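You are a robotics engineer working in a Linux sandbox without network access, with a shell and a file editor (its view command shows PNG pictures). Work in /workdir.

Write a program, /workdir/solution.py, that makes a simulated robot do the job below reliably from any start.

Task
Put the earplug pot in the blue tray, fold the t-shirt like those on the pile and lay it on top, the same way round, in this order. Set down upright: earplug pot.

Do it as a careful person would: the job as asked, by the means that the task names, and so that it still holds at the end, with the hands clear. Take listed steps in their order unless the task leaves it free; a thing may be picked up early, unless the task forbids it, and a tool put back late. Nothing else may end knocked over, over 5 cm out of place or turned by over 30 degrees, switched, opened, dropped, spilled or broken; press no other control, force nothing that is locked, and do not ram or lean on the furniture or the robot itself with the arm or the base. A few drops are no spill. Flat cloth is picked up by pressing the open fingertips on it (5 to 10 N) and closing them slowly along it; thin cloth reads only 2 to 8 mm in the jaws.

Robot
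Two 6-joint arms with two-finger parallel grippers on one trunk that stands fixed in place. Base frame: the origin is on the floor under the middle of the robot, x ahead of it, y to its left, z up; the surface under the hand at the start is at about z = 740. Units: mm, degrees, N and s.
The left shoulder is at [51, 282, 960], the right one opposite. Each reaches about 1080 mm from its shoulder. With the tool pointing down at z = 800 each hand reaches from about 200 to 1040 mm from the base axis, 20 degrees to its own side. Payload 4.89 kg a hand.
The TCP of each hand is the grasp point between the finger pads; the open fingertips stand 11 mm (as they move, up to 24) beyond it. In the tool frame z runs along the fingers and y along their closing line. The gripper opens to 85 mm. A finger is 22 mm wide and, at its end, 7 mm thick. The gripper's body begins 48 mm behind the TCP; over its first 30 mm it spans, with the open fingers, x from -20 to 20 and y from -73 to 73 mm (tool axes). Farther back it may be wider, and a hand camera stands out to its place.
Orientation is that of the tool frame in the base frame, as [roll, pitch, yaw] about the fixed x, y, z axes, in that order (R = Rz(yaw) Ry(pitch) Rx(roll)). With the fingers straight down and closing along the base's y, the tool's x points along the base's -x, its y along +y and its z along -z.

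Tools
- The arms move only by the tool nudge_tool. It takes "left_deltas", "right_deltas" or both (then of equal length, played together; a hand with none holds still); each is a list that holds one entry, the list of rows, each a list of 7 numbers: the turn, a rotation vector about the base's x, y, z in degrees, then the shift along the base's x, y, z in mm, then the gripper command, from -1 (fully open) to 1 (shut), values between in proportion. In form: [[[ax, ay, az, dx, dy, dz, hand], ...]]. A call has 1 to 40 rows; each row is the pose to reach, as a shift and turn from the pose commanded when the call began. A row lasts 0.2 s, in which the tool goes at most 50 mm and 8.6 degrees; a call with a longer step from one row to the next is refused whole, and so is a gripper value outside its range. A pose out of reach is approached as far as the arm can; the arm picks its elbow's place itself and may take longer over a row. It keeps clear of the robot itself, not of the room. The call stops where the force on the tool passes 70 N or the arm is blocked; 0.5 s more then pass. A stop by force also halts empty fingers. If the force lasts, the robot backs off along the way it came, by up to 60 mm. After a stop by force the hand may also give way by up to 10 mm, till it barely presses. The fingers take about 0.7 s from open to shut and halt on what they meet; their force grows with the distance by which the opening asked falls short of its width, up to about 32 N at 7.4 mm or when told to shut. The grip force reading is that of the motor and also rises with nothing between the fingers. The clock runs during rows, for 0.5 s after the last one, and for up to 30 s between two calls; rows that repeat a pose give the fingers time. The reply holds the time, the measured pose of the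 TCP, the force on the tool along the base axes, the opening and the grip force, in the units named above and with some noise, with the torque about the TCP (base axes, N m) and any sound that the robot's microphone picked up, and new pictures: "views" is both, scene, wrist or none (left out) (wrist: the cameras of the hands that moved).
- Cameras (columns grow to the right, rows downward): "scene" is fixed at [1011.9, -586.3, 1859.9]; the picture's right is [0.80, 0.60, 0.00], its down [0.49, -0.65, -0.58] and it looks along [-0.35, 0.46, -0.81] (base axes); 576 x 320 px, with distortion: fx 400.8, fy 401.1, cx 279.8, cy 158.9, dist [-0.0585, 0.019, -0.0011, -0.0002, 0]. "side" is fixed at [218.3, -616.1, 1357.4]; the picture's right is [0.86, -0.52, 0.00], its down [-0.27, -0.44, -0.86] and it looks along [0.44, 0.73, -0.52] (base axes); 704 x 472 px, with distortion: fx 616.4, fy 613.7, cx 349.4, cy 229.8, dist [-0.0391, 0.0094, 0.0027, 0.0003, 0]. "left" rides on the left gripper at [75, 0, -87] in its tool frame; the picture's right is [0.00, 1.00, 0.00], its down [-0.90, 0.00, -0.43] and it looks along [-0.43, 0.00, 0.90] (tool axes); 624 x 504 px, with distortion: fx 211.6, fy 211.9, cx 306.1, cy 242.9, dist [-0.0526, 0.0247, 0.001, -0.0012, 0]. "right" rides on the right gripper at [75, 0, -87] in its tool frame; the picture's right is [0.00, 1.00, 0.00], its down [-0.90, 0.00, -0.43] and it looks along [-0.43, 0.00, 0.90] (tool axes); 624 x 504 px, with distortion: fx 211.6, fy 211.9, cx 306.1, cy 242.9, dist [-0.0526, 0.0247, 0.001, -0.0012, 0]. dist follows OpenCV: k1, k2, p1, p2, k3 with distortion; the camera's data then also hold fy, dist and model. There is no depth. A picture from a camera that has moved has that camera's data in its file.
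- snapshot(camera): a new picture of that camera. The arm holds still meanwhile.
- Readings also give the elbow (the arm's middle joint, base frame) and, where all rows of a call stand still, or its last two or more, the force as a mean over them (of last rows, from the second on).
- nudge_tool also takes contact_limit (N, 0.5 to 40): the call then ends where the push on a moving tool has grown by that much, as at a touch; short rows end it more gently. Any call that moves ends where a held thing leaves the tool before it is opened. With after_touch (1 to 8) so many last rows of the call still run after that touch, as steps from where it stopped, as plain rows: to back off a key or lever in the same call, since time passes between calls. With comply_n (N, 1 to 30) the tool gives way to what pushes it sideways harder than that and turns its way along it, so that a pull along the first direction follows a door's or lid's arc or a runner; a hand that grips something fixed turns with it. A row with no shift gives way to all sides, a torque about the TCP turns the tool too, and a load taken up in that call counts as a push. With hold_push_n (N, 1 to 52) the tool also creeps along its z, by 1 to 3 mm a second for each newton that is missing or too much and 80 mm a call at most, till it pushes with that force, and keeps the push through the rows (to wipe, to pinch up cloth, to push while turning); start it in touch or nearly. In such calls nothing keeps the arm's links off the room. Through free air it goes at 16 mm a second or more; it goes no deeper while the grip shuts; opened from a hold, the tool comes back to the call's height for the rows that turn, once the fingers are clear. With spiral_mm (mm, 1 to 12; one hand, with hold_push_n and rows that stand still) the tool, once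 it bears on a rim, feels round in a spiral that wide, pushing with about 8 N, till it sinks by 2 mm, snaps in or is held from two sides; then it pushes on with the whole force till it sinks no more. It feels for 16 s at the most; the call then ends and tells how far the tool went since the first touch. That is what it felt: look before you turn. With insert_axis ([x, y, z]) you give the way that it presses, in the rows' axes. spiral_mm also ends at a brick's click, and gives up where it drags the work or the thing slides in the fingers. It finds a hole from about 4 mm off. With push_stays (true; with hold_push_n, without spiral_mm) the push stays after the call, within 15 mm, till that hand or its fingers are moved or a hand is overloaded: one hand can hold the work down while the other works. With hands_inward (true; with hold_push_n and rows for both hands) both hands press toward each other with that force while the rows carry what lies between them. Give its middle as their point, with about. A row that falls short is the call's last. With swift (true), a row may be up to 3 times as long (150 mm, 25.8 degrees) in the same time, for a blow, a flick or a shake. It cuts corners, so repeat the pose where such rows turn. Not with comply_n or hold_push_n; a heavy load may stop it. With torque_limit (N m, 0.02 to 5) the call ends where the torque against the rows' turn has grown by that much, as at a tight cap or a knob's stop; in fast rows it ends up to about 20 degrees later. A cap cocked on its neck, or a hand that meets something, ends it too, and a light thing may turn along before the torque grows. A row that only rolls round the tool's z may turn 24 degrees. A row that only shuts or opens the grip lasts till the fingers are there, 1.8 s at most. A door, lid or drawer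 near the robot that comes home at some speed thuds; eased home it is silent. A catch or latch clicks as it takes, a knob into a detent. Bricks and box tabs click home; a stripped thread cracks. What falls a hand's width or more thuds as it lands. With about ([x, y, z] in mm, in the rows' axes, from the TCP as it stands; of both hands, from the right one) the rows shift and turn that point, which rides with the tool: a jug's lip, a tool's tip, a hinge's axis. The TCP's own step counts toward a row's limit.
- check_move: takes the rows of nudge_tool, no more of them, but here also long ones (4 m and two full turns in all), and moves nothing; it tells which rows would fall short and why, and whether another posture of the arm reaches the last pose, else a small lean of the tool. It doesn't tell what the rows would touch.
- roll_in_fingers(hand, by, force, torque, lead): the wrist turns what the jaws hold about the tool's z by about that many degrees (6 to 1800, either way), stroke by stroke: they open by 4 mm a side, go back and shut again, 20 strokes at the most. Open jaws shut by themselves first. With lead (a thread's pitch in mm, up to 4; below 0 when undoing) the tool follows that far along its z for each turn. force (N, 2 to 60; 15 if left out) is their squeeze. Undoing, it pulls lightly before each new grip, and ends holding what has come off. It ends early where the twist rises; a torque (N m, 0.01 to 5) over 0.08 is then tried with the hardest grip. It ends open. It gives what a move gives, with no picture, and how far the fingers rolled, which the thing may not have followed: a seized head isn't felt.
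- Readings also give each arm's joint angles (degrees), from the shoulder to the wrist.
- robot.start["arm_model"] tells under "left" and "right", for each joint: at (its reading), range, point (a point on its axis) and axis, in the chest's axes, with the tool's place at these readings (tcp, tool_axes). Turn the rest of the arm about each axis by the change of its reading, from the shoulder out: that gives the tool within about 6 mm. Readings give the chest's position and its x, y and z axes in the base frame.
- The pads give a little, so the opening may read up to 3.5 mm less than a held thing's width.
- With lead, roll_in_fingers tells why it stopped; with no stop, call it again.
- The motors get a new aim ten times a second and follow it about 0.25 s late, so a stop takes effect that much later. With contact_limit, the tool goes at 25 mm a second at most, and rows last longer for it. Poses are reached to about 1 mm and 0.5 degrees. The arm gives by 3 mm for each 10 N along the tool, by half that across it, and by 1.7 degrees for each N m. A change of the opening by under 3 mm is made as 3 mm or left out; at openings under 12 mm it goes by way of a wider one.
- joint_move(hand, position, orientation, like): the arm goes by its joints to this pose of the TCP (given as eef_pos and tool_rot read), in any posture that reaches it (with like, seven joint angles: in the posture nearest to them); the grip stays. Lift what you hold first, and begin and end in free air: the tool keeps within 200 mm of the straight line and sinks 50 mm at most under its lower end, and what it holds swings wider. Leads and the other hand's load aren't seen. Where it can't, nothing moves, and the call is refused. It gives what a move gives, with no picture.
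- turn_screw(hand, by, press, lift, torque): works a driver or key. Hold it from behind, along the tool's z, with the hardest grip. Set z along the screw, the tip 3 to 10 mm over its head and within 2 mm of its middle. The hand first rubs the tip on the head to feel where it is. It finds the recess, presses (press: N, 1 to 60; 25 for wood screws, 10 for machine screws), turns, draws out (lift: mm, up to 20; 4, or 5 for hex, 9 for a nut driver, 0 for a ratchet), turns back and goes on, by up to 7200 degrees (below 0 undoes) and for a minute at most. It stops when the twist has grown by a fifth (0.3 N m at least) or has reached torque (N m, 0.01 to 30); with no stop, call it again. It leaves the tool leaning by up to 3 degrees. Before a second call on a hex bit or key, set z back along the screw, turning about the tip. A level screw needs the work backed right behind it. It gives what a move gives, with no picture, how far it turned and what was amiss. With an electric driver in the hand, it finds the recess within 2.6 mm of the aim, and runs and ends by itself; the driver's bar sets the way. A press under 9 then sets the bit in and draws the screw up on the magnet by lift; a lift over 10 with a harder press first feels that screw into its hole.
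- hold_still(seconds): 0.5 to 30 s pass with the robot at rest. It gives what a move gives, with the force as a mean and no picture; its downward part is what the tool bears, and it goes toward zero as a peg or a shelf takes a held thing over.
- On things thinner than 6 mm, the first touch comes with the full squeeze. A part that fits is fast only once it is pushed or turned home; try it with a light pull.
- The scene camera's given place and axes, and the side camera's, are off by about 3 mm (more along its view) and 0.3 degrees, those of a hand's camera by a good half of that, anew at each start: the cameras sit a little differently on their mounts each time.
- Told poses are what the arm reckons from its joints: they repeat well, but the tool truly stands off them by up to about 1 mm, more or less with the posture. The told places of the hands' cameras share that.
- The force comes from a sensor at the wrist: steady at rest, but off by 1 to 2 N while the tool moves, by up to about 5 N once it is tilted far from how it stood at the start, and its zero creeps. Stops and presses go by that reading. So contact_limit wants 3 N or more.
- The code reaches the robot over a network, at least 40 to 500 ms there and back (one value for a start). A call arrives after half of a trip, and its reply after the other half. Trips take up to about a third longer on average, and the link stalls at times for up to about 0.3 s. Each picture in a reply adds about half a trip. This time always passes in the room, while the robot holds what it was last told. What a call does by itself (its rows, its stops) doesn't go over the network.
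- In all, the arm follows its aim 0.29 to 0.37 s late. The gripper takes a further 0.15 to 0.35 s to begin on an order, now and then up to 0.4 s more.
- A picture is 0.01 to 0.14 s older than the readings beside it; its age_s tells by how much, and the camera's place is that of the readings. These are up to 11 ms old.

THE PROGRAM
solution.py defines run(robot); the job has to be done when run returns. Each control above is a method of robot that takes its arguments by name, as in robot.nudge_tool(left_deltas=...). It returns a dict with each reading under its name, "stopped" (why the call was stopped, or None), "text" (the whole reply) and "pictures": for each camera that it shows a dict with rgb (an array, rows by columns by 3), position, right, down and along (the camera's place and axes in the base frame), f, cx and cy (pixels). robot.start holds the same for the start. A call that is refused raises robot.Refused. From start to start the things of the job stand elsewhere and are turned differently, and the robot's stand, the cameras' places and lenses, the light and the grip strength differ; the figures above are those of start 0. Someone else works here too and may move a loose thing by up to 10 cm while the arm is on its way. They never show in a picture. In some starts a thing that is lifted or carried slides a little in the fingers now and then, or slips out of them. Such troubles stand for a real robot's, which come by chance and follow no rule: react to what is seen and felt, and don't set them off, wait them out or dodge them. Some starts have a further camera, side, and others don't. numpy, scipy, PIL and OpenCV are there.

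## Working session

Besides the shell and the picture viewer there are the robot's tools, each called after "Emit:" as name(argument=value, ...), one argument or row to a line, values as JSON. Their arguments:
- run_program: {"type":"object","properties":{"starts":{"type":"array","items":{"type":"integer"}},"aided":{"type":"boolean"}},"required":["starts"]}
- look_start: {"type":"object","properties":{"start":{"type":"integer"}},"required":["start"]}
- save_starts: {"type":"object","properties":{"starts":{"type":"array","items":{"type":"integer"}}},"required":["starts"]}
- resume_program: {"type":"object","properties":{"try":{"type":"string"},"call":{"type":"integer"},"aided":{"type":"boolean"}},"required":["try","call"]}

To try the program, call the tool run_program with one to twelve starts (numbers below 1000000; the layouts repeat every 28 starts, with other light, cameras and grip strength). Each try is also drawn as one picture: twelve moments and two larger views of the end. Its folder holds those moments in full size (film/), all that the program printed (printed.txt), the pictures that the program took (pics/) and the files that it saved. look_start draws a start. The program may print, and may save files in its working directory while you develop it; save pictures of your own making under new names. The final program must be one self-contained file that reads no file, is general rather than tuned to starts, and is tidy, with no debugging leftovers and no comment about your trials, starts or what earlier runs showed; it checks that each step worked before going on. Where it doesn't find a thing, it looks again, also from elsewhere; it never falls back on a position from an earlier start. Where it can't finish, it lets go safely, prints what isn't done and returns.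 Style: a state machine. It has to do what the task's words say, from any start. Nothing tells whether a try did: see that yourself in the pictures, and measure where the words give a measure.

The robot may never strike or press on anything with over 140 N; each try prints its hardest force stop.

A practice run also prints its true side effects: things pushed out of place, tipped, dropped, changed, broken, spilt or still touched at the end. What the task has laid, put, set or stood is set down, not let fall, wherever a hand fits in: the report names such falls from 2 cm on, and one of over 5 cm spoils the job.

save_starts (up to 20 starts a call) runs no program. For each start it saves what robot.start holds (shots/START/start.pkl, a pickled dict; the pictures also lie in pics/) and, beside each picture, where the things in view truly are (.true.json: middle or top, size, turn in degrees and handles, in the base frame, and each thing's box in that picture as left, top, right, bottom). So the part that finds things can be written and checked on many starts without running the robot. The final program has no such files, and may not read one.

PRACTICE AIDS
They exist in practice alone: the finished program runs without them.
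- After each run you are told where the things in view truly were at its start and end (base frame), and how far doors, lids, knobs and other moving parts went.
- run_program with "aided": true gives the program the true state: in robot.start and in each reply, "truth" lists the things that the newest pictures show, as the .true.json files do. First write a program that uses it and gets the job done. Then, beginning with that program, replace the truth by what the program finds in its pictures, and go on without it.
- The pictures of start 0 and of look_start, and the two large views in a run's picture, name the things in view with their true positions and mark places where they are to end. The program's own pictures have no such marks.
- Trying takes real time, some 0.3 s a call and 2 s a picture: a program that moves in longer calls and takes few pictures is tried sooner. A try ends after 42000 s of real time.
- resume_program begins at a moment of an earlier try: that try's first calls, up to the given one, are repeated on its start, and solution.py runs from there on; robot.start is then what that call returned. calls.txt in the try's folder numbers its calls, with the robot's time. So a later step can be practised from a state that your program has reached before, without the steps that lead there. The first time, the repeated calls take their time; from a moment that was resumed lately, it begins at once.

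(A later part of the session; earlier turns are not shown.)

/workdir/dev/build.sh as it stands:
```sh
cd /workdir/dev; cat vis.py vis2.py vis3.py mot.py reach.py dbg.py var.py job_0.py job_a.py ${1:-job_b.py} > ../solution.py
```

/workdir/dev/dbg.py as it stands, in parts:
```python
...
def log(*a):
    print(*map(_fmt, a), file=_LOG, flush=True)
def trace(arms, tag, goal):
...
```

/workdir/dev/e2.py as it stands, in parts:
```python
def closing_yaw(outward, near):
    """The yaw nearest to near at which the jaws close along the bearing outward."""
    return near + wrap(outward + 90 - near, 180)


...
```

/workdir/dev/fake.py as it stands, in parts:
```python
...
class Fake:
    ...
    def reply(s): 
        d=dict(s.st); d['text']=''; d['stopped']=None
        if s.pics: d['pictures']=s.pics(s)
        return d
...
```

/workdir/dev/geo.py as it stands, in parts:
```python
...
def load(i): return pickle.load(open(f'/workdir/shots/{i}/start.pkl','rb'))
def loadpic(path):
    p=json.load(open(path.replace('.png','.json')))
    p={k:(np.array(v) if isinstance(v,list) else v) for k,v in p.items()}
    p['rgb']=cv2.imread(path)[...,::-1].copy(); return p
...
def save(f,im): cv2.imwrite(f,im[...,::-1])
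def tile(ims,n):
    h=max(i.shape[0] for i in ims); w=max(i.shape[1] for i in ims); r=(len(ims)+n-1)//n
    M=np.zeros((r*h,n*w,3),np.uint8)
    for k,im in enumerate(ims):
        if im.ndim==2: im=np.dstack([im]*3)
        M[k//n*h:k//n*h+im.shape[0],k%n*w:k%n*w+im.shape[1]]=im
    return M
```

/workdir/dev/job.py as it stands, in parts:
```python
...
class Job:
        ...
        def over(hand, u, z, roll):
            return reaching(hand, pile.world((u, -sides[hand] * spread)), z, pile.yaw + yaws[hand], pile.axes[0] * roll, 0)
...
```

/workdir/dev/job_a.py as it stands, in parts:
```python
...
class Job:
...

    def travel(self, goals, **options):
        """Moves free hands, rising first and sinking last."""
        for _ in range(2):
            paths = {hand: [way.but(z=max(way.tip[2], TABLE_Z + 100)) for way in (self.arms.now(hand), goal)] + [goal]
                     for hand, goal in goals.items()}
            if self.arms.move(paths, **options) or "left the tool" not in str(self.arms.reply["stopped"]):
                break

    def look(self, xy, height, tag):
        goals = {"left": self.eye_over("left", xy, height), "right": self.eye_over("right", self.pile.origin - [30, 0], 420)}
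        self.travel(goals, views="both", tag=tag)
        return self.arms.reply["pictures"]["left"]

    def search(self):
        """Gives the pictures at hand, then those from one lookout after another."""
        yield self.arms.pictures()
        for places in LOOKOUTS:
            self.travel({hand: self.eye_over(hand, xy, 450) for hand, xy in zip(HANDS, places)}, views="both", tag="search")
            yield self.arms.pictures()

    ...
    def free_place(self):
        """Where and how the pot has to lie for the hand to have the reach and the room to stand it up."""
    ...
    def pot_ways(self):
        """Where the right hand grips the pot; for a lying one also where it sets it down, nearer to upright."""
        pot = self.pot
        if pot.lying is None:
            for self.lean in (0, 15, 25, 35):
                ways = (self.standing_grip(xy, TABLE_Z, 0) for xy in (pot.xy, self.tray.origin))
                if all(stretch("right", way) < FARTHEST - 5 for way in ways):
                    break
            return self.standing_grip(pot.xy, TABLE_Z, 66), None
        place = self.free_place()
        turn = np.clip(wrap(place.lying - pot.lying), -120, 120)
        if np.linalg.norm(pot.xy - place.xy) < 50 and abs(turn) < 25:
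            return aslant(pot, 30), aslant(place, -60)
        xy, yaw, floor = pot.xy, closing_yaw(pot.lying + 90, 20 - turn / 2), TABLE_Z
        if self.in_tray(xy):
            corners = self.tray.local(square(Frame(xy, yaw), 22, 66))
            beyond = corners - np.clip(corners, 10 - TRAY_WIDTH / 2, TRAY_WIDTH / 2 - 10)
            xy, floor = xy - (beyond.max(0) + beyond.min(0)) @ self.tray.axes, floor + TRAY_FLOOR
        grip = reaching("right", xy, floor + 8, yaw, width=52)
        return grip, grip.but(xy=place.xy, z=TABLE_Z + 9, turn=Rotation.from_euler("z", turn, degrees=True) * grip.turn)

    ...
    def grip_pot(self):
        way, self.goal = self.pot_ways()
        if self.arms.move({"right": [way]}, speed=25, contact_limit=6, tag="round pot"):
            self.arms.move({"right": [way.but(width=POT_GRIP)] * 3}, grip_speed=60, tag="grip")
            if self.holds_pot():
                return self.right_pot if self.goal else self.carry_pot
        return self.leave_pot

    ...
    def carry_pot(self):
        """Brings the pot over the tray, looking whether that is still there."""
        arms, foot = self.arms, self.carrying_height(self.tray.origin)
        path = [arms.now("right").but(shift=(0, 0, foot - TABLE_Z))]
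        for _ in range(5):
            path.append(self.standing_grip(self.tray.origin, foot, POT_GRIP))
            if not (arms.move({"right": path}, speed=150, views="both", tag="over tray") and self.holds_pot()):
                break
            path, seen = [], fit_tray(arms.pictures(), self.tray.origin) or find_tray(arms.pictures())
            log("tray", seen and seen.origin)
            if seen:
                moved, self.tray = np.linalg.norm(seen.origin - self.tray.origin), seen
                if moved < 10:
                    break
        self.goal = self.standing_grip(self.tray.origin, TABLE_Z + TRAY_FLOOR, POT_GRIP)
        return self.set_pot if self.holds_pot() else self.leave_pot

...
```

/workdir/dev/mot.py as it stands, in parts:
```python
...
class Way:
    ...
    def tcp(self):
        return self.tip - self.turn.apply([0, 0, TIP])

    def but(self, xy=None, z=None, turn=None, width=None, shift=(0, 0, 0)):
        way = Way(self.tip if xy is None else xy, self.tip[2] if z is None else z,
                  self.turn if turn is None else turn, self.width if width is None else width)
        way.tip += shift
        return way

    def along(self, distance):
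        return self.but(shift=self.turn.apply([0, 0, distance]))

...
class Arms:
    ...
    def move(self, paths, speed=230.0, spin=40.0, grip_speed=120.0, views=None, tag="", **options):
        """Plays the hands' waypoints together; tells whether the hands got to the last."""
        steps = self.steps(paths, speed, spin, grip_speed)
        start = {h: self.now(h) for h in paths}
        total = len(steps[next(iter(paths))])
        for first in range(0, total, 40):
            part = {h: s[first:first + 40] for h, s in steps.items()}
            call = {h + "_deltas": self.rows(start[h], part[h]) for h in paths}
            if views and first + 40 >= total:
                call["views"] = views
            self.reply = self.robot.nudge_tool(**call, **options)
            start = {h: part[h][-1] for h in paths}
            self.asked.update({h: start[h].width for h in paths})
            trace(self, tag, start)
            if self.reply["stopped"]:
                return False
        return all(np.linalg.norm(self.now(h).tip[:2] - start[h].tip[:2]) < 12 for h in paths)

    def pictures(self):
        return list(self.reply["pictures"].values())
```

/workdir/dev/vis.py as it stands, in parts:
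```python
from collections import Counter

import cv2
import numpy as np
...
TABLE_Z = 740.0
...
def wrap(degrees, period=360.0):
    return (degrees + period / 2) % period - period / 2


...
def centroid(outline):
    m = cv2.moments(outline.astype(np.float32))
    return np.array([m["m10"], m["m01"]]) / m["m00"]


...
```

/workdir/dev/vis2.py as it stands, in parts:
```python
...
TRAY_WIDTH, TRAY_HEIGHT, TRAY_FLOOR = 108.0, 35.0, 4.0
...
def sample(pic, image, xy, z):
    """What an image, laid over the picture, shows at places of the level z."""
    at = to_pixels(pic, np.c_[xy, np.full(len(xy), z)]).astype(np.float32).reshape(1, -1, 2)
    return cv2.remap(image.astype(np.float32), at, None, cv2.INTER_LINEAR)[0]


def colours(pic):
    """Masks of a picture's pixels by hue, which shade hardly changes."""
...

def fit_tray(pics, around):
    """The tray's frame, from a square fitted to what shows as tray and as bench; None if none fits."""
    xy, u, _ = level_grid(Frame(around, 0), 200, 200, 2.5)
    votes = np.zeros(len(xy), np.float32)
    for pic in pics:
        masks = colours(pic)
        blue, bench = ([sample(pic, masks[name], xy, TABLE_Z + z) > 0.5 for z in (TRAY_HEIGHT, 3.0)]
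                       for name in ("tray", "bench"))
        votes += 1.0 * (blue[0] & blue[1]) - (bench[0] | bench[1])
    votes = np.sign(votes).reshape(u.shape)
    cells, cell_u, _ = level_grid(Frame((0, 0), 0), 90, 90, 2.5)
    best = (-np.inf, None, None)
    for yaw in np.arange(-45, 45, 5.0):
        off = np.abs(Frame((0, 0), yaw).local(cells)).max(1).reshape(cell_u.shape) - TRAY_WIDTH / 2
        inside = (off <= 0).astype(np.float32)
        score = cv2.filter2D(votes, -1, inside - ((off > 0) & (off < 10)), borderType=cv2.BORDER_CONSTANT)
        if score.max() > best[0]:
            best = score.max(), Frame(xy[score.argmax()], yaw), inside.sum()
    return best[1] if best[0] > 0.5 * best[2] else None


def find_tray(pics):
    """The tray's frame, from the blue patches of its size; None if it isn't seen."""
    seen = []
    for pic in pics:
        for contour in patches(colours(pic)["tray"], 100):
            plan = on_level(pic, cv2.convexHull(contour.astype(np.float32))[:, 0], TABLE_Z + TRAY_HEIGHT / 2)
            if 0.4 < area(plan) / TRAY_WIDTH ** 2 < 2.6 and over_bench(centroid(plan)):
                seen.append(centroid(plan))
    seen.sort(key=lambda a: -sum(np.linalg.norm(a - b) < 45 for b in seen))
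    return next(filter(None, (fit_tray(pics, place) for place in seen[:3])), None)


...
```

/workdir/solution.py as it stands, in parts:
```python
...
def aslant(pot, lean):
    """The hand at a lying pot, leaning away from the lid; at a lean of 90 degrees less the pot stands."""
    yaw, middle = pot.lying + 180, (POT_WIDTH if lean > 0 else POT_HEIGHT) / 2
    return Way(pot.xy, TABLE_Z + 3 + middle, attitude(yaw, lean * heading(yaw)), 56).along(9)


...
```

View /workdir/dev/o.png

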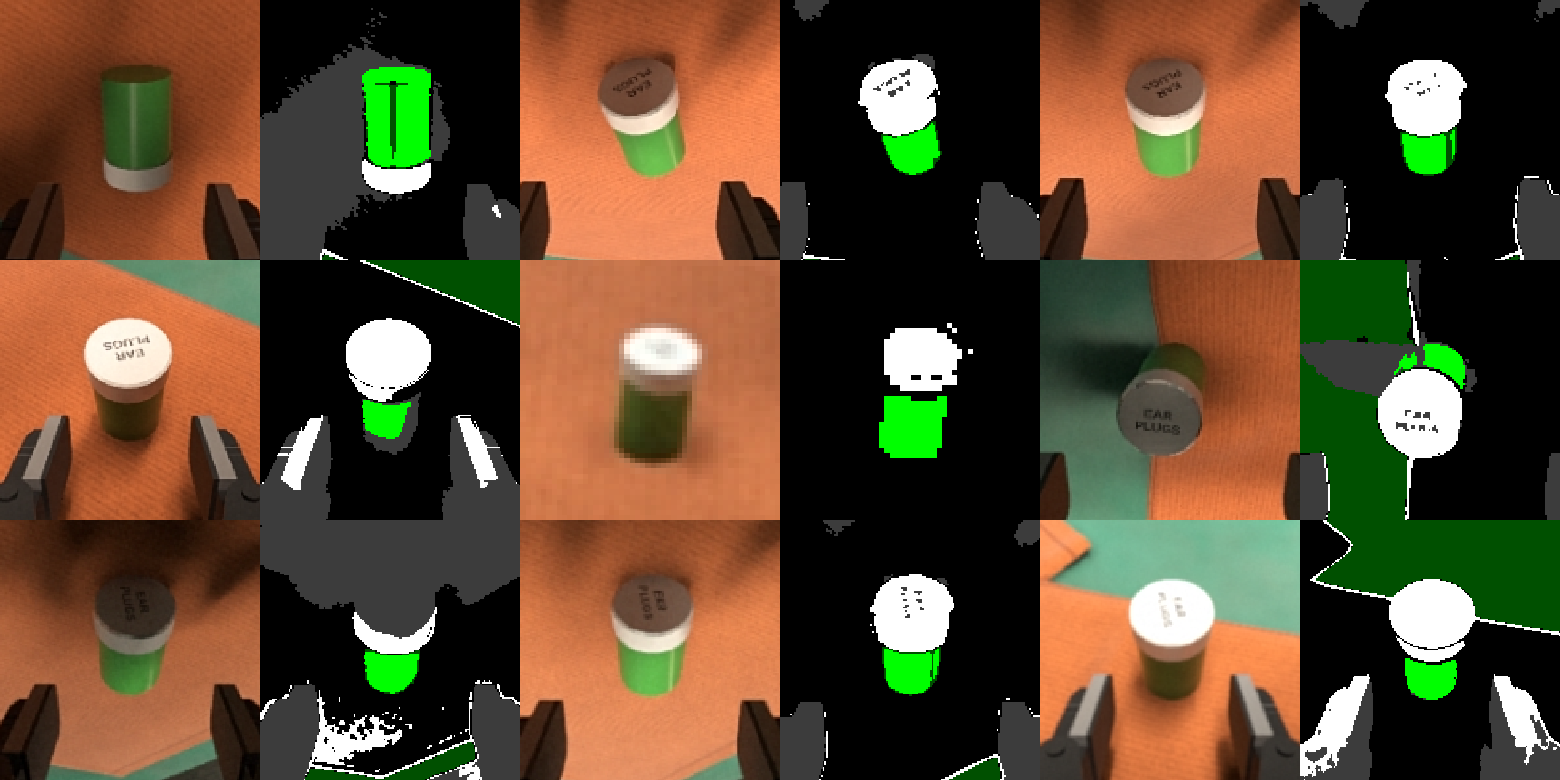

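```bash
cd /workdir/dev; ls ../runs/015_start34/pics/*.png | tail -14 | xargs -n1 basename | tr '\n' ' '; tail -8 ../runs/015_start34/calls.txt; python3 - <<'E'
import geo,fake,numpy as np,glob,cv2
m=fake.load()
fs=sorted(glob.glob('/workdir/runs/015_start34/pics/*_right.png'))[-4:-1]
ims=[]
for f in fs: ims.append(geo.loadpic(f)['rgb'])
for f in fs:
    p=geo.loadpic(f)
    mk=m.colours(p); v=np.zeros_like(p['rgb'])
    for k,col in dict(bench=(0,80,0),body=(0,255,0),tray=(0,0,255),dark=(60,60,60),lid=(255,255,255)).items(): v[mk[k]]=col
    ims.append(v)
geo.save('o.png',cv2.resize(geo.tile(ims,3),None,fx=.7,fy=.7,interpolation=cv2.INTER_AREA)); print(fs)
E
```

```text
051_left.png 051_right.png 051_scene.png 052_right.png 056_right.png 056_scene.png 057_right.png 057_scene.png 058_right.png 058_scene.png 059_right.png 059_scene.png 060_right.png 060_scene.png 49 106.5 s nudge_tool
50 110.7 s nudge_tool
51 111.8 s nudge_tool
52 113.0 s nudge_tool
53 114.2 s nudge_tool
54 115.3 s nudge_tool
55 116.5 s nudge_tool
56 119.4 s nudge_tool
['/workdir/runs/015_start34/pics/057_right.png', '/workdir/runs/015_start34/pics/058_right.png', '/workdir/runs/015_start34/pics/059_right.png']
```

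View /workdir/dev/o.png

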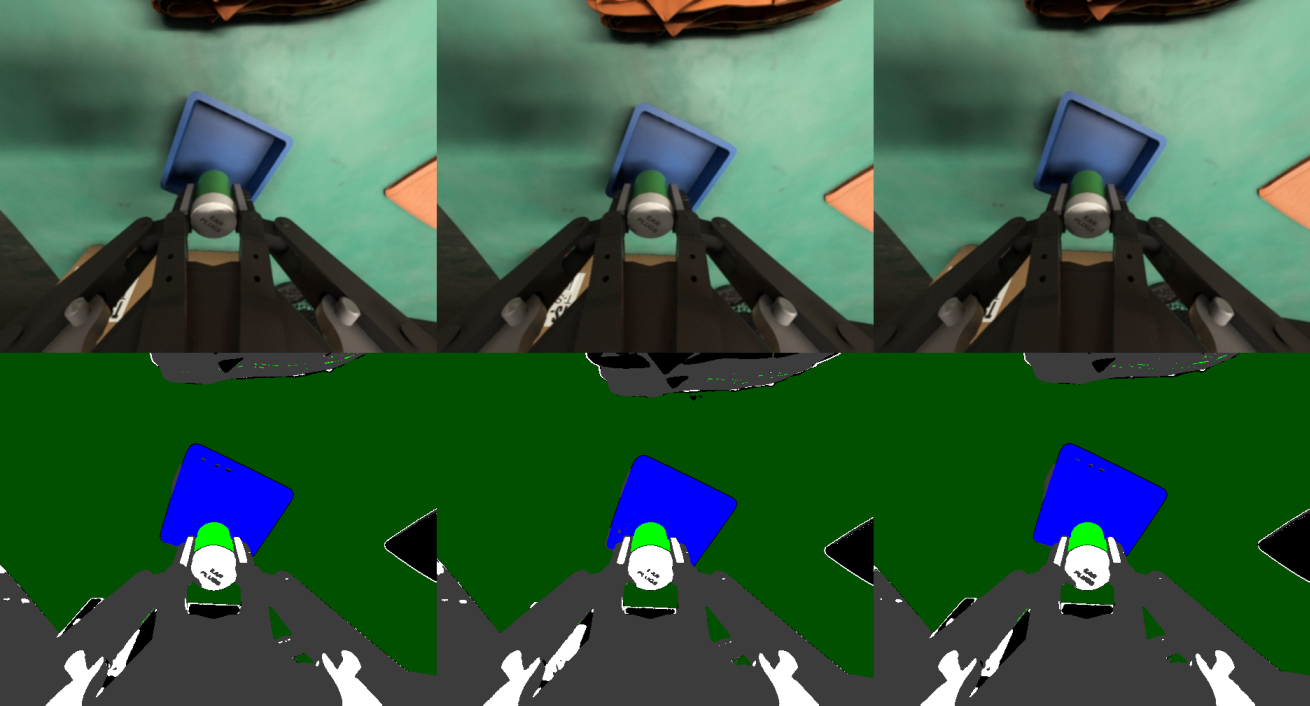

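```bash
cd /workdir/dev; cat > t_tr.py <<'E'
import glob,re,numpy as np,fake,geo,os
m=fake.load()
for run in sorted(glob.glob('/workdir/runs/01[45]_start*'))[6:]:
    L=open(run+'/log.txt').read(); t=re.search(r'true blue tray \((-?\d+), (-?\d+)',L)
    if not t: continue
    xy=np.array([float(t.group(1)),float(t.group(2))]); out=[]
    fs=sorted(glob.glob(run+'/pics/*_right.png'))
    for f in fs[:8]+fs[8:][-5:]:
        q=m.find_tray([geo.loadpic(f)])
        out.append(os.path.basename(f)[1:3]+('-' if q is None else str(np.round(q.origin-xy).astype(int).tolist()).replace(' ','')))
    print(run[-11:],' '.join(out))
E
python3 t_tr.py; python3 - <<'E'
import pickle
s=pickle.load(open('/workdir/shots/0/start.pkl','rb'))
for h in ('left','right'): print(h,[(j['at'],j['range']) for j in s['arm_model'][h]['joints']] if 'joints' in s['arm_model'][h] else s['arm_model'][h])
print([k for k in s if 'joint' in k])
E
```

```text
014_start35 00[5,-4] 01[3,-4] 02[4,-4] 03[4,-5] 04[4,-3] 09[-1,1]
014_start37 00[1,0] 01[-1,1] 02[1,1] 03[0,0] 04[0,0] 10- 11[0,0] 12[-3,1] 40[5,-3] 41[6,-4] 42[2,2] 43[1,0] 44[-1,2]
015_start28 00[1,2] 01- 02[4,1] 03[0,0] 04[1,2] 10- 11[-1,0] 12[-2,1] 13[0,1] 17[-3,2] 20[-2,2]
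015_start29 00[2,0] 01[0,0] 02[-1,-1] 03- 04- 09- 10- 11[-7,1] 50[7,-10] 51[7,-8] 52[-2,0] 53- 54-
015_start31 00[-2,-2] 01- 02[-4,-2] 03- 04- 09- 10- 11- 52- 53- 54[-1,-2] 55- 56-
015_start32 00[3,-5] 01[2,-3] 02[2,-5] 03[0,-4] 04[2,-3] 09[0,-3]
015_start34 00[1,-1] 01[3,0] 02[1,0] 03[4,3] 04[4,4] 09[2,3] 10[3,3] 11- 56[-1,0] 57[-1,1] 58[0,0] 59[-1,1] 60[-1,0]
015_start37 00[1,0] 01[1,1] 02[1,1] 03[0,1] 04[0,0] 10- 11[0,0] 12[-2,0] 53- 54- 55- 56- 57-
left {'at': [3.63, 9.27, 0.0, 89.76, 99.05, 90.0, 3.62], 'range': [[-170.0, 170.0], [-95.0, 112.0], [0.0, 0.0], [2.0, 164.0], [-66.0, 273.0], [-170.0, 170.0], [-175.0, 175.0]], 'point': [[60.0, 420.0, 0.0], [51.3, 282.3, 0.0], [51.3, 282.3, 0.0], [127.9, 408.7, 419.4], [514.3, 384.2, 357.9], [506.2, 257.4, 357.9], [606.0, 251.1, 257.9]], 'axis': [[0.0, 0.0, -1.0], [0.0633, 0.998, 0.0], [0.0, 0.0, 0.0], [0.0633, 0.998, 0.0], [-0.0633, -0.998, 0.0], [0.998, -0.0633, 0.0002], [-0.0002, 0.0, 1.0]], 'slides': [False, False, False, False, False, False, False], 'tcp': [606.1, 251.1, 115.9], 'tool_axes': [[-1.0, 0.0003, -0.0002], [0.0003, 1.0, 0.0], [0.0002, 0.0, -1.0]]}
right {'at': [7.23, 3.78, 0.0, 96.66, 100.45, 90.0, 7.24], 'range': [[-170.0, 170.0], [-95.0, 112.0], [0.0, 0.0], [2.0, 164.0], [-66.0, 273.0], [-170.0, 170.0], [-175.0, 175.0]], 'point': [[60.0, -420.0, 0.0], [42.6, -283.1, 0.0], [42.6, -283.1, 0.0], [86.9, -409.5, 424.1], [469.4, -361.0, 353.0], [453.4, -235.0, 353.0], [552.6, -222.4, 253.0]], 'axis': [[0.0, 0.0, 1.0], [-0.1259, 0.992, 0.0], [0.0, 0.0, 0.0], [-0.1259, 0.992, 0.0], [0.1259, -0.992, 0.0], [-0.992, -0.1259, -0.0001], [0.0001, 0.0, -1.0]], 'slides': [False, False, False, False, False, False, False], 'tcp': [552.6, -222.4, 111.0], 'tool_axes': [[-1.0, 0.0002, -0.0001], [0.0002, 1.0, 0.0], [0.0001, 0.0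, -1.0]]}
['left_joint angles', 'right_joint angles']
```

```bash
cd /workdir/dev; python3 - <<'E'
def sub(f,old,new):
    s=open(f).read(); assert s.count(old)==1,(f,old); open(f,'w').write(s.replace(old,new))
sub('vis2.py','''def fit_tray(pics, around):''','''def fit_tray(pic, around):''')
sub('vis2.py','''    votes = np.zeros(len(xy), np.float32)
    for pic in pics:
        masks = colours(pic)
        blue, bench = ([sample(pic, masks[name], xy, TABLE_Z + z) > 0.5 for z in (TRAY_HEIGHT, 3.0)]
                       for name in ("tray", "bench"))
        votes += 1.0 * (blue[0] & blue[1]) - (bench[0] | bench[1])
    votes = np.sign(votes).reshape(u.shape)
''','''    masks = colours(pic)
    blue, bench = ([sample(pic, masks[name], xy, TABLE_Z + z) > 0.5 for z in (TRAY_HEIGHT, 3.0)]
                   for name in ("tray", "bench"))
    votes = (np.float32(blue[0] & blue[1]) - (bench[0] | bench[1])).reshape(u.shape)
''')
sub('vis2.py','''    """The tray's frame, from the blue patches of its size; None if it isn't seen."""''','''    """The tray's frame, from the nearest camera that shows a blue patch of its size; None if none does."""''')
sub('vis2.py','''                seen.append(centroid(plan))
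    seen.sort(key=lambda a: -sum(np.linalg.norm(a - b) < 45 for b in seen))
    return next(filter(None, (fit_tray(pics, place) for place in seen[:3])), None)
''','''                seen.append((pic, centroid(plan)))
    seen.sort(key=lambda sight: np.linalg.norm(sight[0]["position"] - np.r_[sight[1], TABLE_Z]))
    return next(filter(None, (fit_tray(*sight) for sight in seen)), None)
''')
sub('job_a.py','fit_tray(arms.pictures(), self.tray.origin) or find_tray(arms.pictures())','find_tray(arms.pictures())')
sub('mot.py','''            if views and first + 40 >= total:
''','''            if views:
''')
sub('mot.py','''        return all(np.linalg.norm(self.now(h).tip[:2] - start[h].tip[:2]) < 12 for h in paths)
''','''        return all(self.is_at(h, start[h]) for h in paths)

    def is_at(self, hand, way):
        now = self.now(hand)
        return np.linalg.norm(now.tip - way.tip) < 14 and np.degrees((now.turn * way.turn.inv()).magnitude()) < 10

    def by_joints(self, hand, way):
        """Takes a free hand there in the posture nearest to the one it began in, if it can."""
        with suppress(self.robot.Refused):
            self.reply = self.robot.joint_move(hand=hand, position=way.tcp.tolist(),
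                                               orientation=way.turn.as_euler("xyz", degrees=True).tolist(),
                                               like=list(self.robot.start[hand + "_joint angles"]))
        trace(self, "joints", {hand: way})
''')
sub('mot.py','''    def along(self, distance):''','''    def over(self, z):
        return self.but(z=max(self.tip[2], z))

    def along(self, distance):''')
sub('vis.py','from collections import Counter\n','from collections import Counter\nfrom contextlib import suppress\n')
s=open('job_a.py').read()
a=s.index('    def travel('); b=s.index('    def look(')
s=s[:a]+'''    def travel(self, goals, **options):
        """Moves free hands, rising first and sinking last; one that finds no straight way goes by its joints."""
        arms = self.arms
        for attempt in range(3):
            for hand, goal in goals.items():
                if attempt and not arms.reply["stopped"] and not arms.is_at(hand, goal):
                    arms.move({hand: [arms.now(hand).over(TABLE_Z + 170)]}, tag="up")
                    arms.by_joints(hand, goal.over(TABLE_Z + 170))
            paths = {hand: [arms.now(hand).over(TABLE_Z + 100), goal.over(TABLE_Z + 100), goal] for hand, goal in goals.items()}
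            if arms.move(paths, **options):
                return True
            if arms.reply["stopped"] and "left the tool" not in arms.reply["stopped"]:
                break
        return False

'''+s[b:]
open('job_a.py','w').write(s)
sub('job_a.py','''        if np.linalg.norm(pot.xy - place.xy) < 50 and abs(turn) < 25:
            return aslant(pot, 30), aslant(place, -60)
        xy, yaw, floor = pot.xy, closing_yaw(pot.lying + 90, 20 - turn / 2), TABLE_Z
''','''        xy, yaw, floor = pot.xy, closing_yaw(pot.lying + 90, 40 - turn / 2), TABLE_Z
''')
sub('job_a.py','''        """Where the right hand grips the pot; for a lying one also where it sets it down, nearer to upright."""''',
'''        """Where the right hand grips the pot from above; for a lying one also where it lays it at the free place."""''')
sub('job_a.py','''        way, self.goal = self.pot_ways()
        if self.arms.move(''','''        """Grips the pot; one that lies at the free place is gripped aslant, to be stood up."""
        way, self.goal = self.pot_ways()
        place = self.goal and self.free_place()
        if place and np.linalg.norm(self.pot.xy - place.xy) < 50 and abs(wrap(place.lying - self.pot.lying)) < 25:
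            way, self.goal = aslant(self.pot, 30), aslant(place, -60)
            self.travel({"right": way.along(-50)}, tag="aslant")
        if self.arms.move(''')
E
sh build.sh job_p.py; cat > t_tall.py <<'E'
import glob,json,os,numpy as np,fake,geo,collections
from multiprocessing import Pool
m=fake.load()
def one(k):
    P=geo.load(k)['pictures']; T={}
    for f in glob.glob(f'/workdir/shots/{k}/pics/*.true.json'):
        for t in json.load(open(f))['things']: T[t['name']]=t
    xy=T['tray']['top'][:2]
    return k,{c:(q:=m.find_tray([p])) and np.linalg.norm(q.origin-xy) for c,p in P.items()},(q:=m.find_tray(list(P.values()))) and np.linalg.norm(q.origin-xy)
R=Pool(2).map(one,[int(d) for d in os.listdir('/workdir/shots')])
for c in ('left','right','scene','side'):
    e=[r[1][c] for r in R if r[1].get(c) is not None]; print(c,len(e),np.round(np.percentile(e,[50,90,100]),1) if e else '')
e=[r[2] for r in R if r[2] is not None]; print('all',len(e),len(R),np.round(np.percentile(e,[50,90,100]),1))
E
python3 t_tall.py
```

```text
left 36 [4.5 8.5 9.6]
right 54 [3.4 5.8 7. ]
scene 53 [ 6.1 11.7 29.5]
side 53 [ 4.7  9.  11.3]
all 54 54 [3.4 5.8 7. ]
```

```bash
cd /workdir/dev; cat job_r.py job_r1.py; cut -c1-200 ../runs/011_start1/log.txt | head -30; grep -h "^final\|^first\|^pack\|^turned\|^pile" ../runs/008_start3/log.txt | cut -c1-330; cat ev.py fin.py
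```

```text
def run(robot):
    job = Job(robot); arms = job.arms
    arms.asked = {h: 26.0 for h in HANDS}
    def step(ways, tag, **k):
        arms.move({"left": ways}, tag=tag, views="both", **k)
    w = arms.now("left")
    step([w], "as is")
    for k in range(3):
        w2 = arms.now("left")
        step([w2.but(width=0)] * 3, "feel")
        if arms.width("left") < 0.3: break
        low = w.but(z=760, width=0)
        step([low, low.but(width=26), low.but(width=26), low.but(width=26), low.but(width=26).along(-50)], "again", speed=110, grip_speed=70)

def run(robot):
    job = Job(robot); arms = job.arms
    arms.asked = {h: 0.0 for h in HANDS}
    frame = Frame((420.16, 368.58), -1.249).moved((0, -170))
    upper, lower = np.array([374.94, -276.41]), np.array([279.06, -217.42]); side = -1
    out = bearing(upper - lower) - 90
    grips = {"left": (upper + (lower - upper) * .2 - heading(out) * 26, out), "right": (np.array([20, -180.67 + 26]), -90)}
    yaws = {hand: closing_yaw(outward, 0) for hand, (_, outward) in grips.items()}
    lines = {"right": 99.4, "left": 112.4}
    def shots():
        for c in ("side", "scene"): robot.snapshot(camera=c)
    paths = {}
    for hand, (uv, _) in grips.items():
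        free = max(side * uv[1] - lines[hand], 20)
        land = 13 if hand == "right" else 15 if side < 0 else 23
        paths[hand] = [reaching(hand, frame.world((uv[0], side * (lines[hand] + free * s + 6 * t))),
                                TABLE_Z + 5 + t * land + (0.95 * free - 4) * (1 - abs(s) ** 1.5),
                                frame.yaw + yaws[hand] * s, frame.axes[1] * side * 30 * t) for s, t in swing(14)]
    arms.move(paths, tag="fold")
    paths = {}
    for hand in HANDS:
        way = arms.now(hand).but(width=26)
        paths[hand] = [way, way] + [within_reach(hand, way.but(shift=[0, 0, rise])) for rise in (4, 45)]
    arms.move(paths, speed=110, grip_speed=70, tag="release")
    r = arms.now("right")
    arms.move({"right": [r.but(z=850), Way((600, 130), 810, attitude(15, (62, 15)), 85)]}, tag="eye", views="wrist")
    def step(ways, tag, **k):
        arms.move({"left": ways, "right": [arms.now("right")]}, tag=tag, views="wrist", **k)
    w = arms.now("left")
    step([w.but(width=60)] * 4, "wide")
    step([w.but(width=26, turn=attitude(0))] * 2, "upright")
    step([w.but(width=26, turn=attitude(0, (0, 25)))] * 2, "other lean")
    step([w.but(width=26, turn=attitude(0), z=748)] * 2, "down")
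    step([w.but(width=50, turn=attitude(0), z=748)] * 2 + [w.but(width=50, turn=attitude(0), z=800)], "spread up")
variant {}
  t=52.6 (689) as is: l [786,202,805] d[0,0,0] s628 F[0.8,-0.4,0.1] w25.9 g0.1 
  t=56.0 (752) feel: l [786,202,805] d[0,0,0] s628 F[0.8,-0.4,-0.1] w1.6 g27.8 
  t=59.9 (840) again: l [787,228,804] d[1,0,0] s624 F[0.9,-0.3,0.2] w25.7 g0.0 
  t=62.6 (858) feel: l [787,227,803] d[0,0,0] s624 F[0.8,-0.5,0.1] w0.0 g22.9 
pile [517.0, -282.6] 6.0 (235.0, 207.2) 804.0
pack [745.7, 175.7] -0.12 (242.5, 211.2) 0.93 (6.4, 0.74, 0.93, 1.63) ({cen: [737,175,752], cor: [[857,84,743],[857,276,744],[628,279,764],[631,76,762]], top: 777, own: [[852,128,746],[848,221,745],[765,144,769],[777,207,745]], nec: [862,180,742]})
turned [664.6, 128.1] -175.3 (243.6, 207.6) 0.92 (6.6, 0.66, 0.79, 1.78) ({cen: [674,130,751], cor: [[791,36,764],[770,233,765],[547,210,742],[564,19,745]], top: 778, own: [[554,162,747],[572,84,745],[644,153,761],[638,94,745]], nec: [548,114,742]})
pile [517.3, -282.4] 6.1 (234.6, 206.9) 804.0
first 137.3 last -99.8
final (-140.2, 128.3, -129.0, 117.1) ([2.6, -0.5], -0.21) ({cen: [503,-288,814], cor: [[629,-395,801],[609,-167,810],[379,-202,825],[402,-395,829]], top: 837, own: [[593,-213,807],[607,-360,808],[563,-269,809],[556,-309,818]], nec: [632,-270,804]})
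# usage: ev.py RUN k k ... : final true corners of the laid shirt in the frame of the pile's top shirt
import sys,json,re,numpy as np,glob
from vis import Frame
def pile_of(k):
    d=json.load(open(f'/workdir/shots/{k%28}/pics/000_scene.true.json'))
    d=d if isinstance(d,list) else d['things']
    t=max((t for t in d if t['name']=='folded t-shirt'),key=lambda t:t['centre'][2])
    return Frame(t['centre'],t['yaw']+90)
def arr(s,key):
    m=re.search(key+r': (\[\[.*?\]\]|\[.*?\]|\d+)',s); return np.array(eval(m.group(1)))
if __name__=='__main__':
  for k in map(int,sys.argv[2:]):
    P=pile_of(k)
    for l in open(f'/workdir/runs/{sys.argv[1]}_start{k}/log.txt'):
        if l.startswith('pile'): a=eval(re.search(r'\[.*?\]',l).group(0)); print(k,'pile seen',P.local(a).round(0),l.split(']')[1].strip(),'true yaw',P.yaw) if '-v' in sys.argv else None; seen=P.local(a).round(0)
        if l.startswith('final') and 'cor' in l:
            c=arr(l,'cor'); uv=P.local(c); o=np.argsort(np.arctan2(uv[:,1],uv[:,0]))
            print(k,'seen',seen,'cen',P.local(arr(l,'cen')).round(0),'neck',P.local(arr(l,'nec')).round(0),'top',arr(l,'top'),'cor',np.c_[uv,c[:,2]][o].round().astype(int).tolist(),'hem',P.local(arr(l,'own')[:2]).round().astype(int).tolist())
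# usage: fin.py out.png RUN k k ... : final top view with the pile's true outline, oblique views
import sys,glob,os
from geo import *
import vis,ev,crop
def view(run,k,z=815):
    P=ev.pile_of(k)
    f=sorted(glob.glob(f'/workdir/runs/{run}_start{k}/pics/*_right.png'))[-1]
    p=loadpic(f); g=np.arange(-170,170,1.0); U,V=np.meshgrid(-g,-g,indexing='ij')
    xy=P.world(np.stack([U,V],-1)); uv=np.nan_to_num(project(p,np.dstack([xy,np.full(U.shape,z)])),nan=-10).astype(np.float32)
    im=cv2.remap(p['rgb'],uv[...,0],uv[...,1],cv2.INTER_CUBIC)
    cv2.rectangle(im,(170-107,170-122),(170+107,170+122),(0,0,255),1); cv2.rectangle(im,(170-122,170-137),(170+122,170+137),(255,255,0),1)
    cv2.putText(im,f'{run} {k}',(4,12),0,.45,(255,255,255),1); return im
if __name__=='__main__':
    save(sys.argv[1],tile([view(sys.argv[2],int(k)) for k in sys.argv[3:]],4))
```

```bash
cd /workdir/dev; python3 ev.py 008 0 1 3 4 5 7 8 9 10 12 13; for k in 0 1 3 4 5 7 8 9 10 12 13; do grep -h "^final" ../runs/008_start$k/log.txt | cut -d'{' -f1 | sed "s/^/$k /"; done; grep -h "^variant" ../runs/008_start*/log.txt
```

```text
0 seen [-1.  0.] cen [-23.  -3.] neck [111.   2.] top 839 cor [[-135, -97, 816], [102, -111, 800], [95, 107, 806], [-142, 89, 818]] hem [[53, 59], [59, -61]]
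0 seen [-1.  0.] cen [-21.  -2.] neck [113.   3.] top 837 cor [[-134, -97, 819], [105, -111, 799], [97, 107, 804], [-140, 89, 821]] hem [[57, 59], [61, -62]]
1 seen [-5.  1.] cen [-25.  -0.] neck [118.   5.] top 845 cor [[-127, -94, 824], [97, -117, 802], [134, 62, 797], [-131, 84, 829]] hem [[47, 24], [62, -75]]
1 seen [-5.  1.] cen [-25.   3.] neck [119.  10.] top 843 cor [[-126, -92, 826], [100, -112, 810], [136, 66, 796], [-133, 86, 826]] hem [[47, 26], [62, -74]]
3 seen [-4. -1.] cen [-19.  -5.] neck [112.   1.] top 837 cor [[-128, -103, 829], [98, -123, 801], [98, 106, 810], [-135, 91, 825]] hem [[78, 61], [79, -86]]
4 seen [-3. -3.] cen [-25.  -6.] neck [110.   2.] top 836 cor [[-141, -101, 826], [100, -114, 802], [104, 96, 807], [-139, 91, 820]] hem [[55, 49], [61, -77]]
4 seen [-3. -3.] cen [-20.  -4.] neck [114.   5.] top 838 cor [[-129, -102, 823], [98, -118, 801], [109, 99, 805], [-136, 90, 822]] hem [[57, 51], [65, -75]]
5 seen [ 3. -1.] cen [-15.  -5.] neck [122. -12.] top 844 cor [[-125, -100, 831], [109, -117, 795], [101, 102, 805], [-122, 91, 833]] hem [[85, 53], [85, -73]]
7 seen [-3. -5.] cen [-20.  -6.] neck [105.  -9.] top 836 cor [[-133, -100, 816], [101, -115, 812], [89, 104, 816], [-134, 87, 825]] hem [[80, 68], [87, -78]]
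7 seen [-3. -5.] cen [-20.  -6.] neck [105.  -9.] top 836 cor [[-133, -100, 816], [101, -115, 811], [89, 104, 816], [-134, 87, 825]] hem [[80, 68], [87, -78]]
8 seen [-2. -4.] cen [-22.  -9.] neck [106. -12.] top 833 cor [[-134, -104, 822], [89, -125, 806], [98, 93, 814], [-131, 93, 828]] hem [[84, 52], [89, -72]]
9 seen [-2. -2.] cen [-18.  -8.] neck [118.  -9.] top 834 cor [[-130, -100, 829], [106, -121, 790], [104, 95, 808], [-128, 95, 829]] hem [[65, 49], [61, -64]]
10 seen [-2.  1.] cen [-15.   1.] neck [121.  -1.] top 840 cor [[-121, -95, 820], [105, -115, 798], [108, 103, 804], [-125, 101, 821]] hem [[64, 58], [75, -78]]
12 seen [ 1. -2.] cen [-10.  -9.] neck [124. -21.] top 836 cor [[-124, -102, 828], [107, -125, 793], [114, 93, 810], [-122, 89, 830]] hem [[82, 56], [83, -51]]
13 seen [-7. -2.] cen [-29.  -2.] neck [109.   5.] top 838 cor [[-137, -99, 827], [100, -111, 809], [97, 99, 807], [-144, 91, 826]] hem [[58, 53], [63, -89]]
0 final (-144.4, 127.7, -119.9, 118.2) ([7.1, -2.0], 1.68) (
0 final (-142.5, 129.1, -120.0, 119.1) ([11.6, 1.0], 1.48) (
1 final (-142.5, 131.9, -118.4, 105.3) ([13.5, 13.0], -3.2) (
1 final (-142.8, 132.8, -116.3, 107.3) ([13.0, 19.5], -3.3) (
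3 final (-140.2, 128.3, -129.0, 117.1) ([2.6, -0.5], -0.21) (
4 final (-148.1, 126.0, -123.5, 112.9) ([4.8, 2.9], -0.16) (
4 final (-140.4, 128.4, -120.7, 116.3) ([11.9, 8.1], 0.08) (
5 final (-134.9, 129.2, -121.5, 111.3) ([12.5, -9.5], -2.8) (
7 final (-138.6, 121.1, -123.5, 116.0) ([-1.5, -6.9], -0.99) (
7 final (-138.8, 121.3, -123.5, 116.1) ([-1.5, -7.1], -0.84) (
8 final (-140.1, 121.2, -125.0, 106.4) ([-3.6, -5.4], -3.2) (
9 final (-139.8, 129.7, -126.1, 108.4) ([11.6, -10.2], 0.21) (
10 final (-134.3, 127.5, -122.8, 118.7) ([15.4, 4.1], -2.1) (
12 final (-131.7, 129.6, -125.1, 113.8) ([15.8, -15.9], -2.2) (
13 final (-148.5, 128.2, -123.2, 113.4) ([2.7, 5.0], 0.93) (
variant {slide: (3, 15, 0, 0)}
variant {cuff: 0.20, slide: (3, 0, 15, 0)}
variant {spread: 82}
variant {twist_from: -90, lay_wipe: 40, spread: 60}
variant {cuff: 0.25}
variant {cuff: 0.20, lay_wipe: 0, slide: (2, -15, 0, 4)}
variant {cuff: 0.50, bulge: 1.15, dip: 5}
variant {twist_push: 4, lay_inset: 30, lay_end: 15, slide: (5, 15, 10, 0)}
variant {cuff: 0.10, beyond: 35}
variant {bulge: 1.70, slide: (1.50, 10, -10, -4)}
variant {}
variant {spread: 82, twist_push: 10}
```

```bash
cd /workdir/dev; for k in 0 3 4 5 7 8 9 10 12 13; do grep -h "^side 1" ../runs/008_start$k/log.txt | sed 's/.*{-1/{-1/' | cut -d'(' -f1-3 | sed "s/^/$k /";  grep -h "^pack\|^turned" ../runs/008_start$k/log.txt | python3 -c "
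import sys,re,numpy as np
for l in sys.stdin:
    c=np.array(eval(re.search(r'cor: (\[\[.*?\]\])',l).group(1)))[:,:2]
    print('    ',l.split('(')[1],np.linalg.norm(c-np.roll(c,1,0),axis=1).round(), re.search(r'top: \d+',l).group(0))
"; done
```

```text
0 {-1: (110.5, 112.8, 112.7), 1: (97.0, 100.0, 99.3)} 
     253.7, 210.8) 0.92  [234. 179. 242. 202.] top: 778
     257.4, 207.4) 0.92  [244. 199. 235. 180.] top: 778
3 {-1: (104.9, 107.2, 110.9), 1: (97.9, 101.9, 103.9)} 
     242.5, 211.2) 0.93  [226. 192. 229. 203.] top: 777
     243.6, 207.6) 0.92  [228. 198. 224. 192.] top: 778
4 {-1: (102.8, 106.0, 109.0), 1: (100.8, 102.2, 101.9)} 
     247.0, 220.5) 0.90  [229. 179. 233. 205.] top: 778
     251.6, 213.0) 0.89  [201. 231. 179. 231.] top: 776
5 {-1: (103.5, 106.7, 109.7), 1: (100.7, 104.8, 106.7)} 
     246.6, 215.1) 0.92  [218. 217. 232. 204.] top: 777
     249.5, 212.8) 0.91  [196. 218. 217. 230.] top: 776
7 {-1: (99.7, 103.7, 107.4), 1: (102.7, 100.8, 96.3)} 
     245.8, 203.4) 0.91  [221. 191. 230. 195.] top: 775
     248.4, 201.6) 0.92  [192. 222. 191. 231.] top: 775
8 {-1: (102.6, 104.9, 105.6), 1: (100.1, 103.0, 104.6)} 
     239.5, 209.4) 0.93  [225. 185. 231. 205.] top: 777
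     243.0, 207.4) 0.92  [202. 224. 187. 226.] top: 774
9 {-1: (109.7, 111.7, 109.2), 1: (96.6, 99.2, 99.6)} 
     252.1, 210.4) 0.92  [233. 187. 239. 200.] top: 777
     254.5, 201.5) 0.91  [194. 231. 174. 245.] top: 778
10 {-1: (104.9, 108.0, 110.8), 1: (101.7, 100.5, 97.6)} 
     244.3, 213.3) 0.92  [217. 196. 231. 211.] top: 786
     250.0, 208.8) 0.91  [206. 221. 191. 234.] top: 786
12 {-1: (101.2, 105.2, 108.2), 1: (98.2, 101.8, 102.6)} 
     243.7, 209.6) 0.93  [221. 197. 228. 204.] top: 775
     245.4, 207.1) 0.91  [200. 221. 195. 227.] top: 775
13 {-1: (105.6, 107.1, 108.8), 1: (100.7, 99.7, 95.1)} 
     249.6, 213.5) 0.91  [221. 189. 236. 201.] top: 781
     253.6, 205.5) 0.91  [198. 221. 187. 237.] top: 779
```

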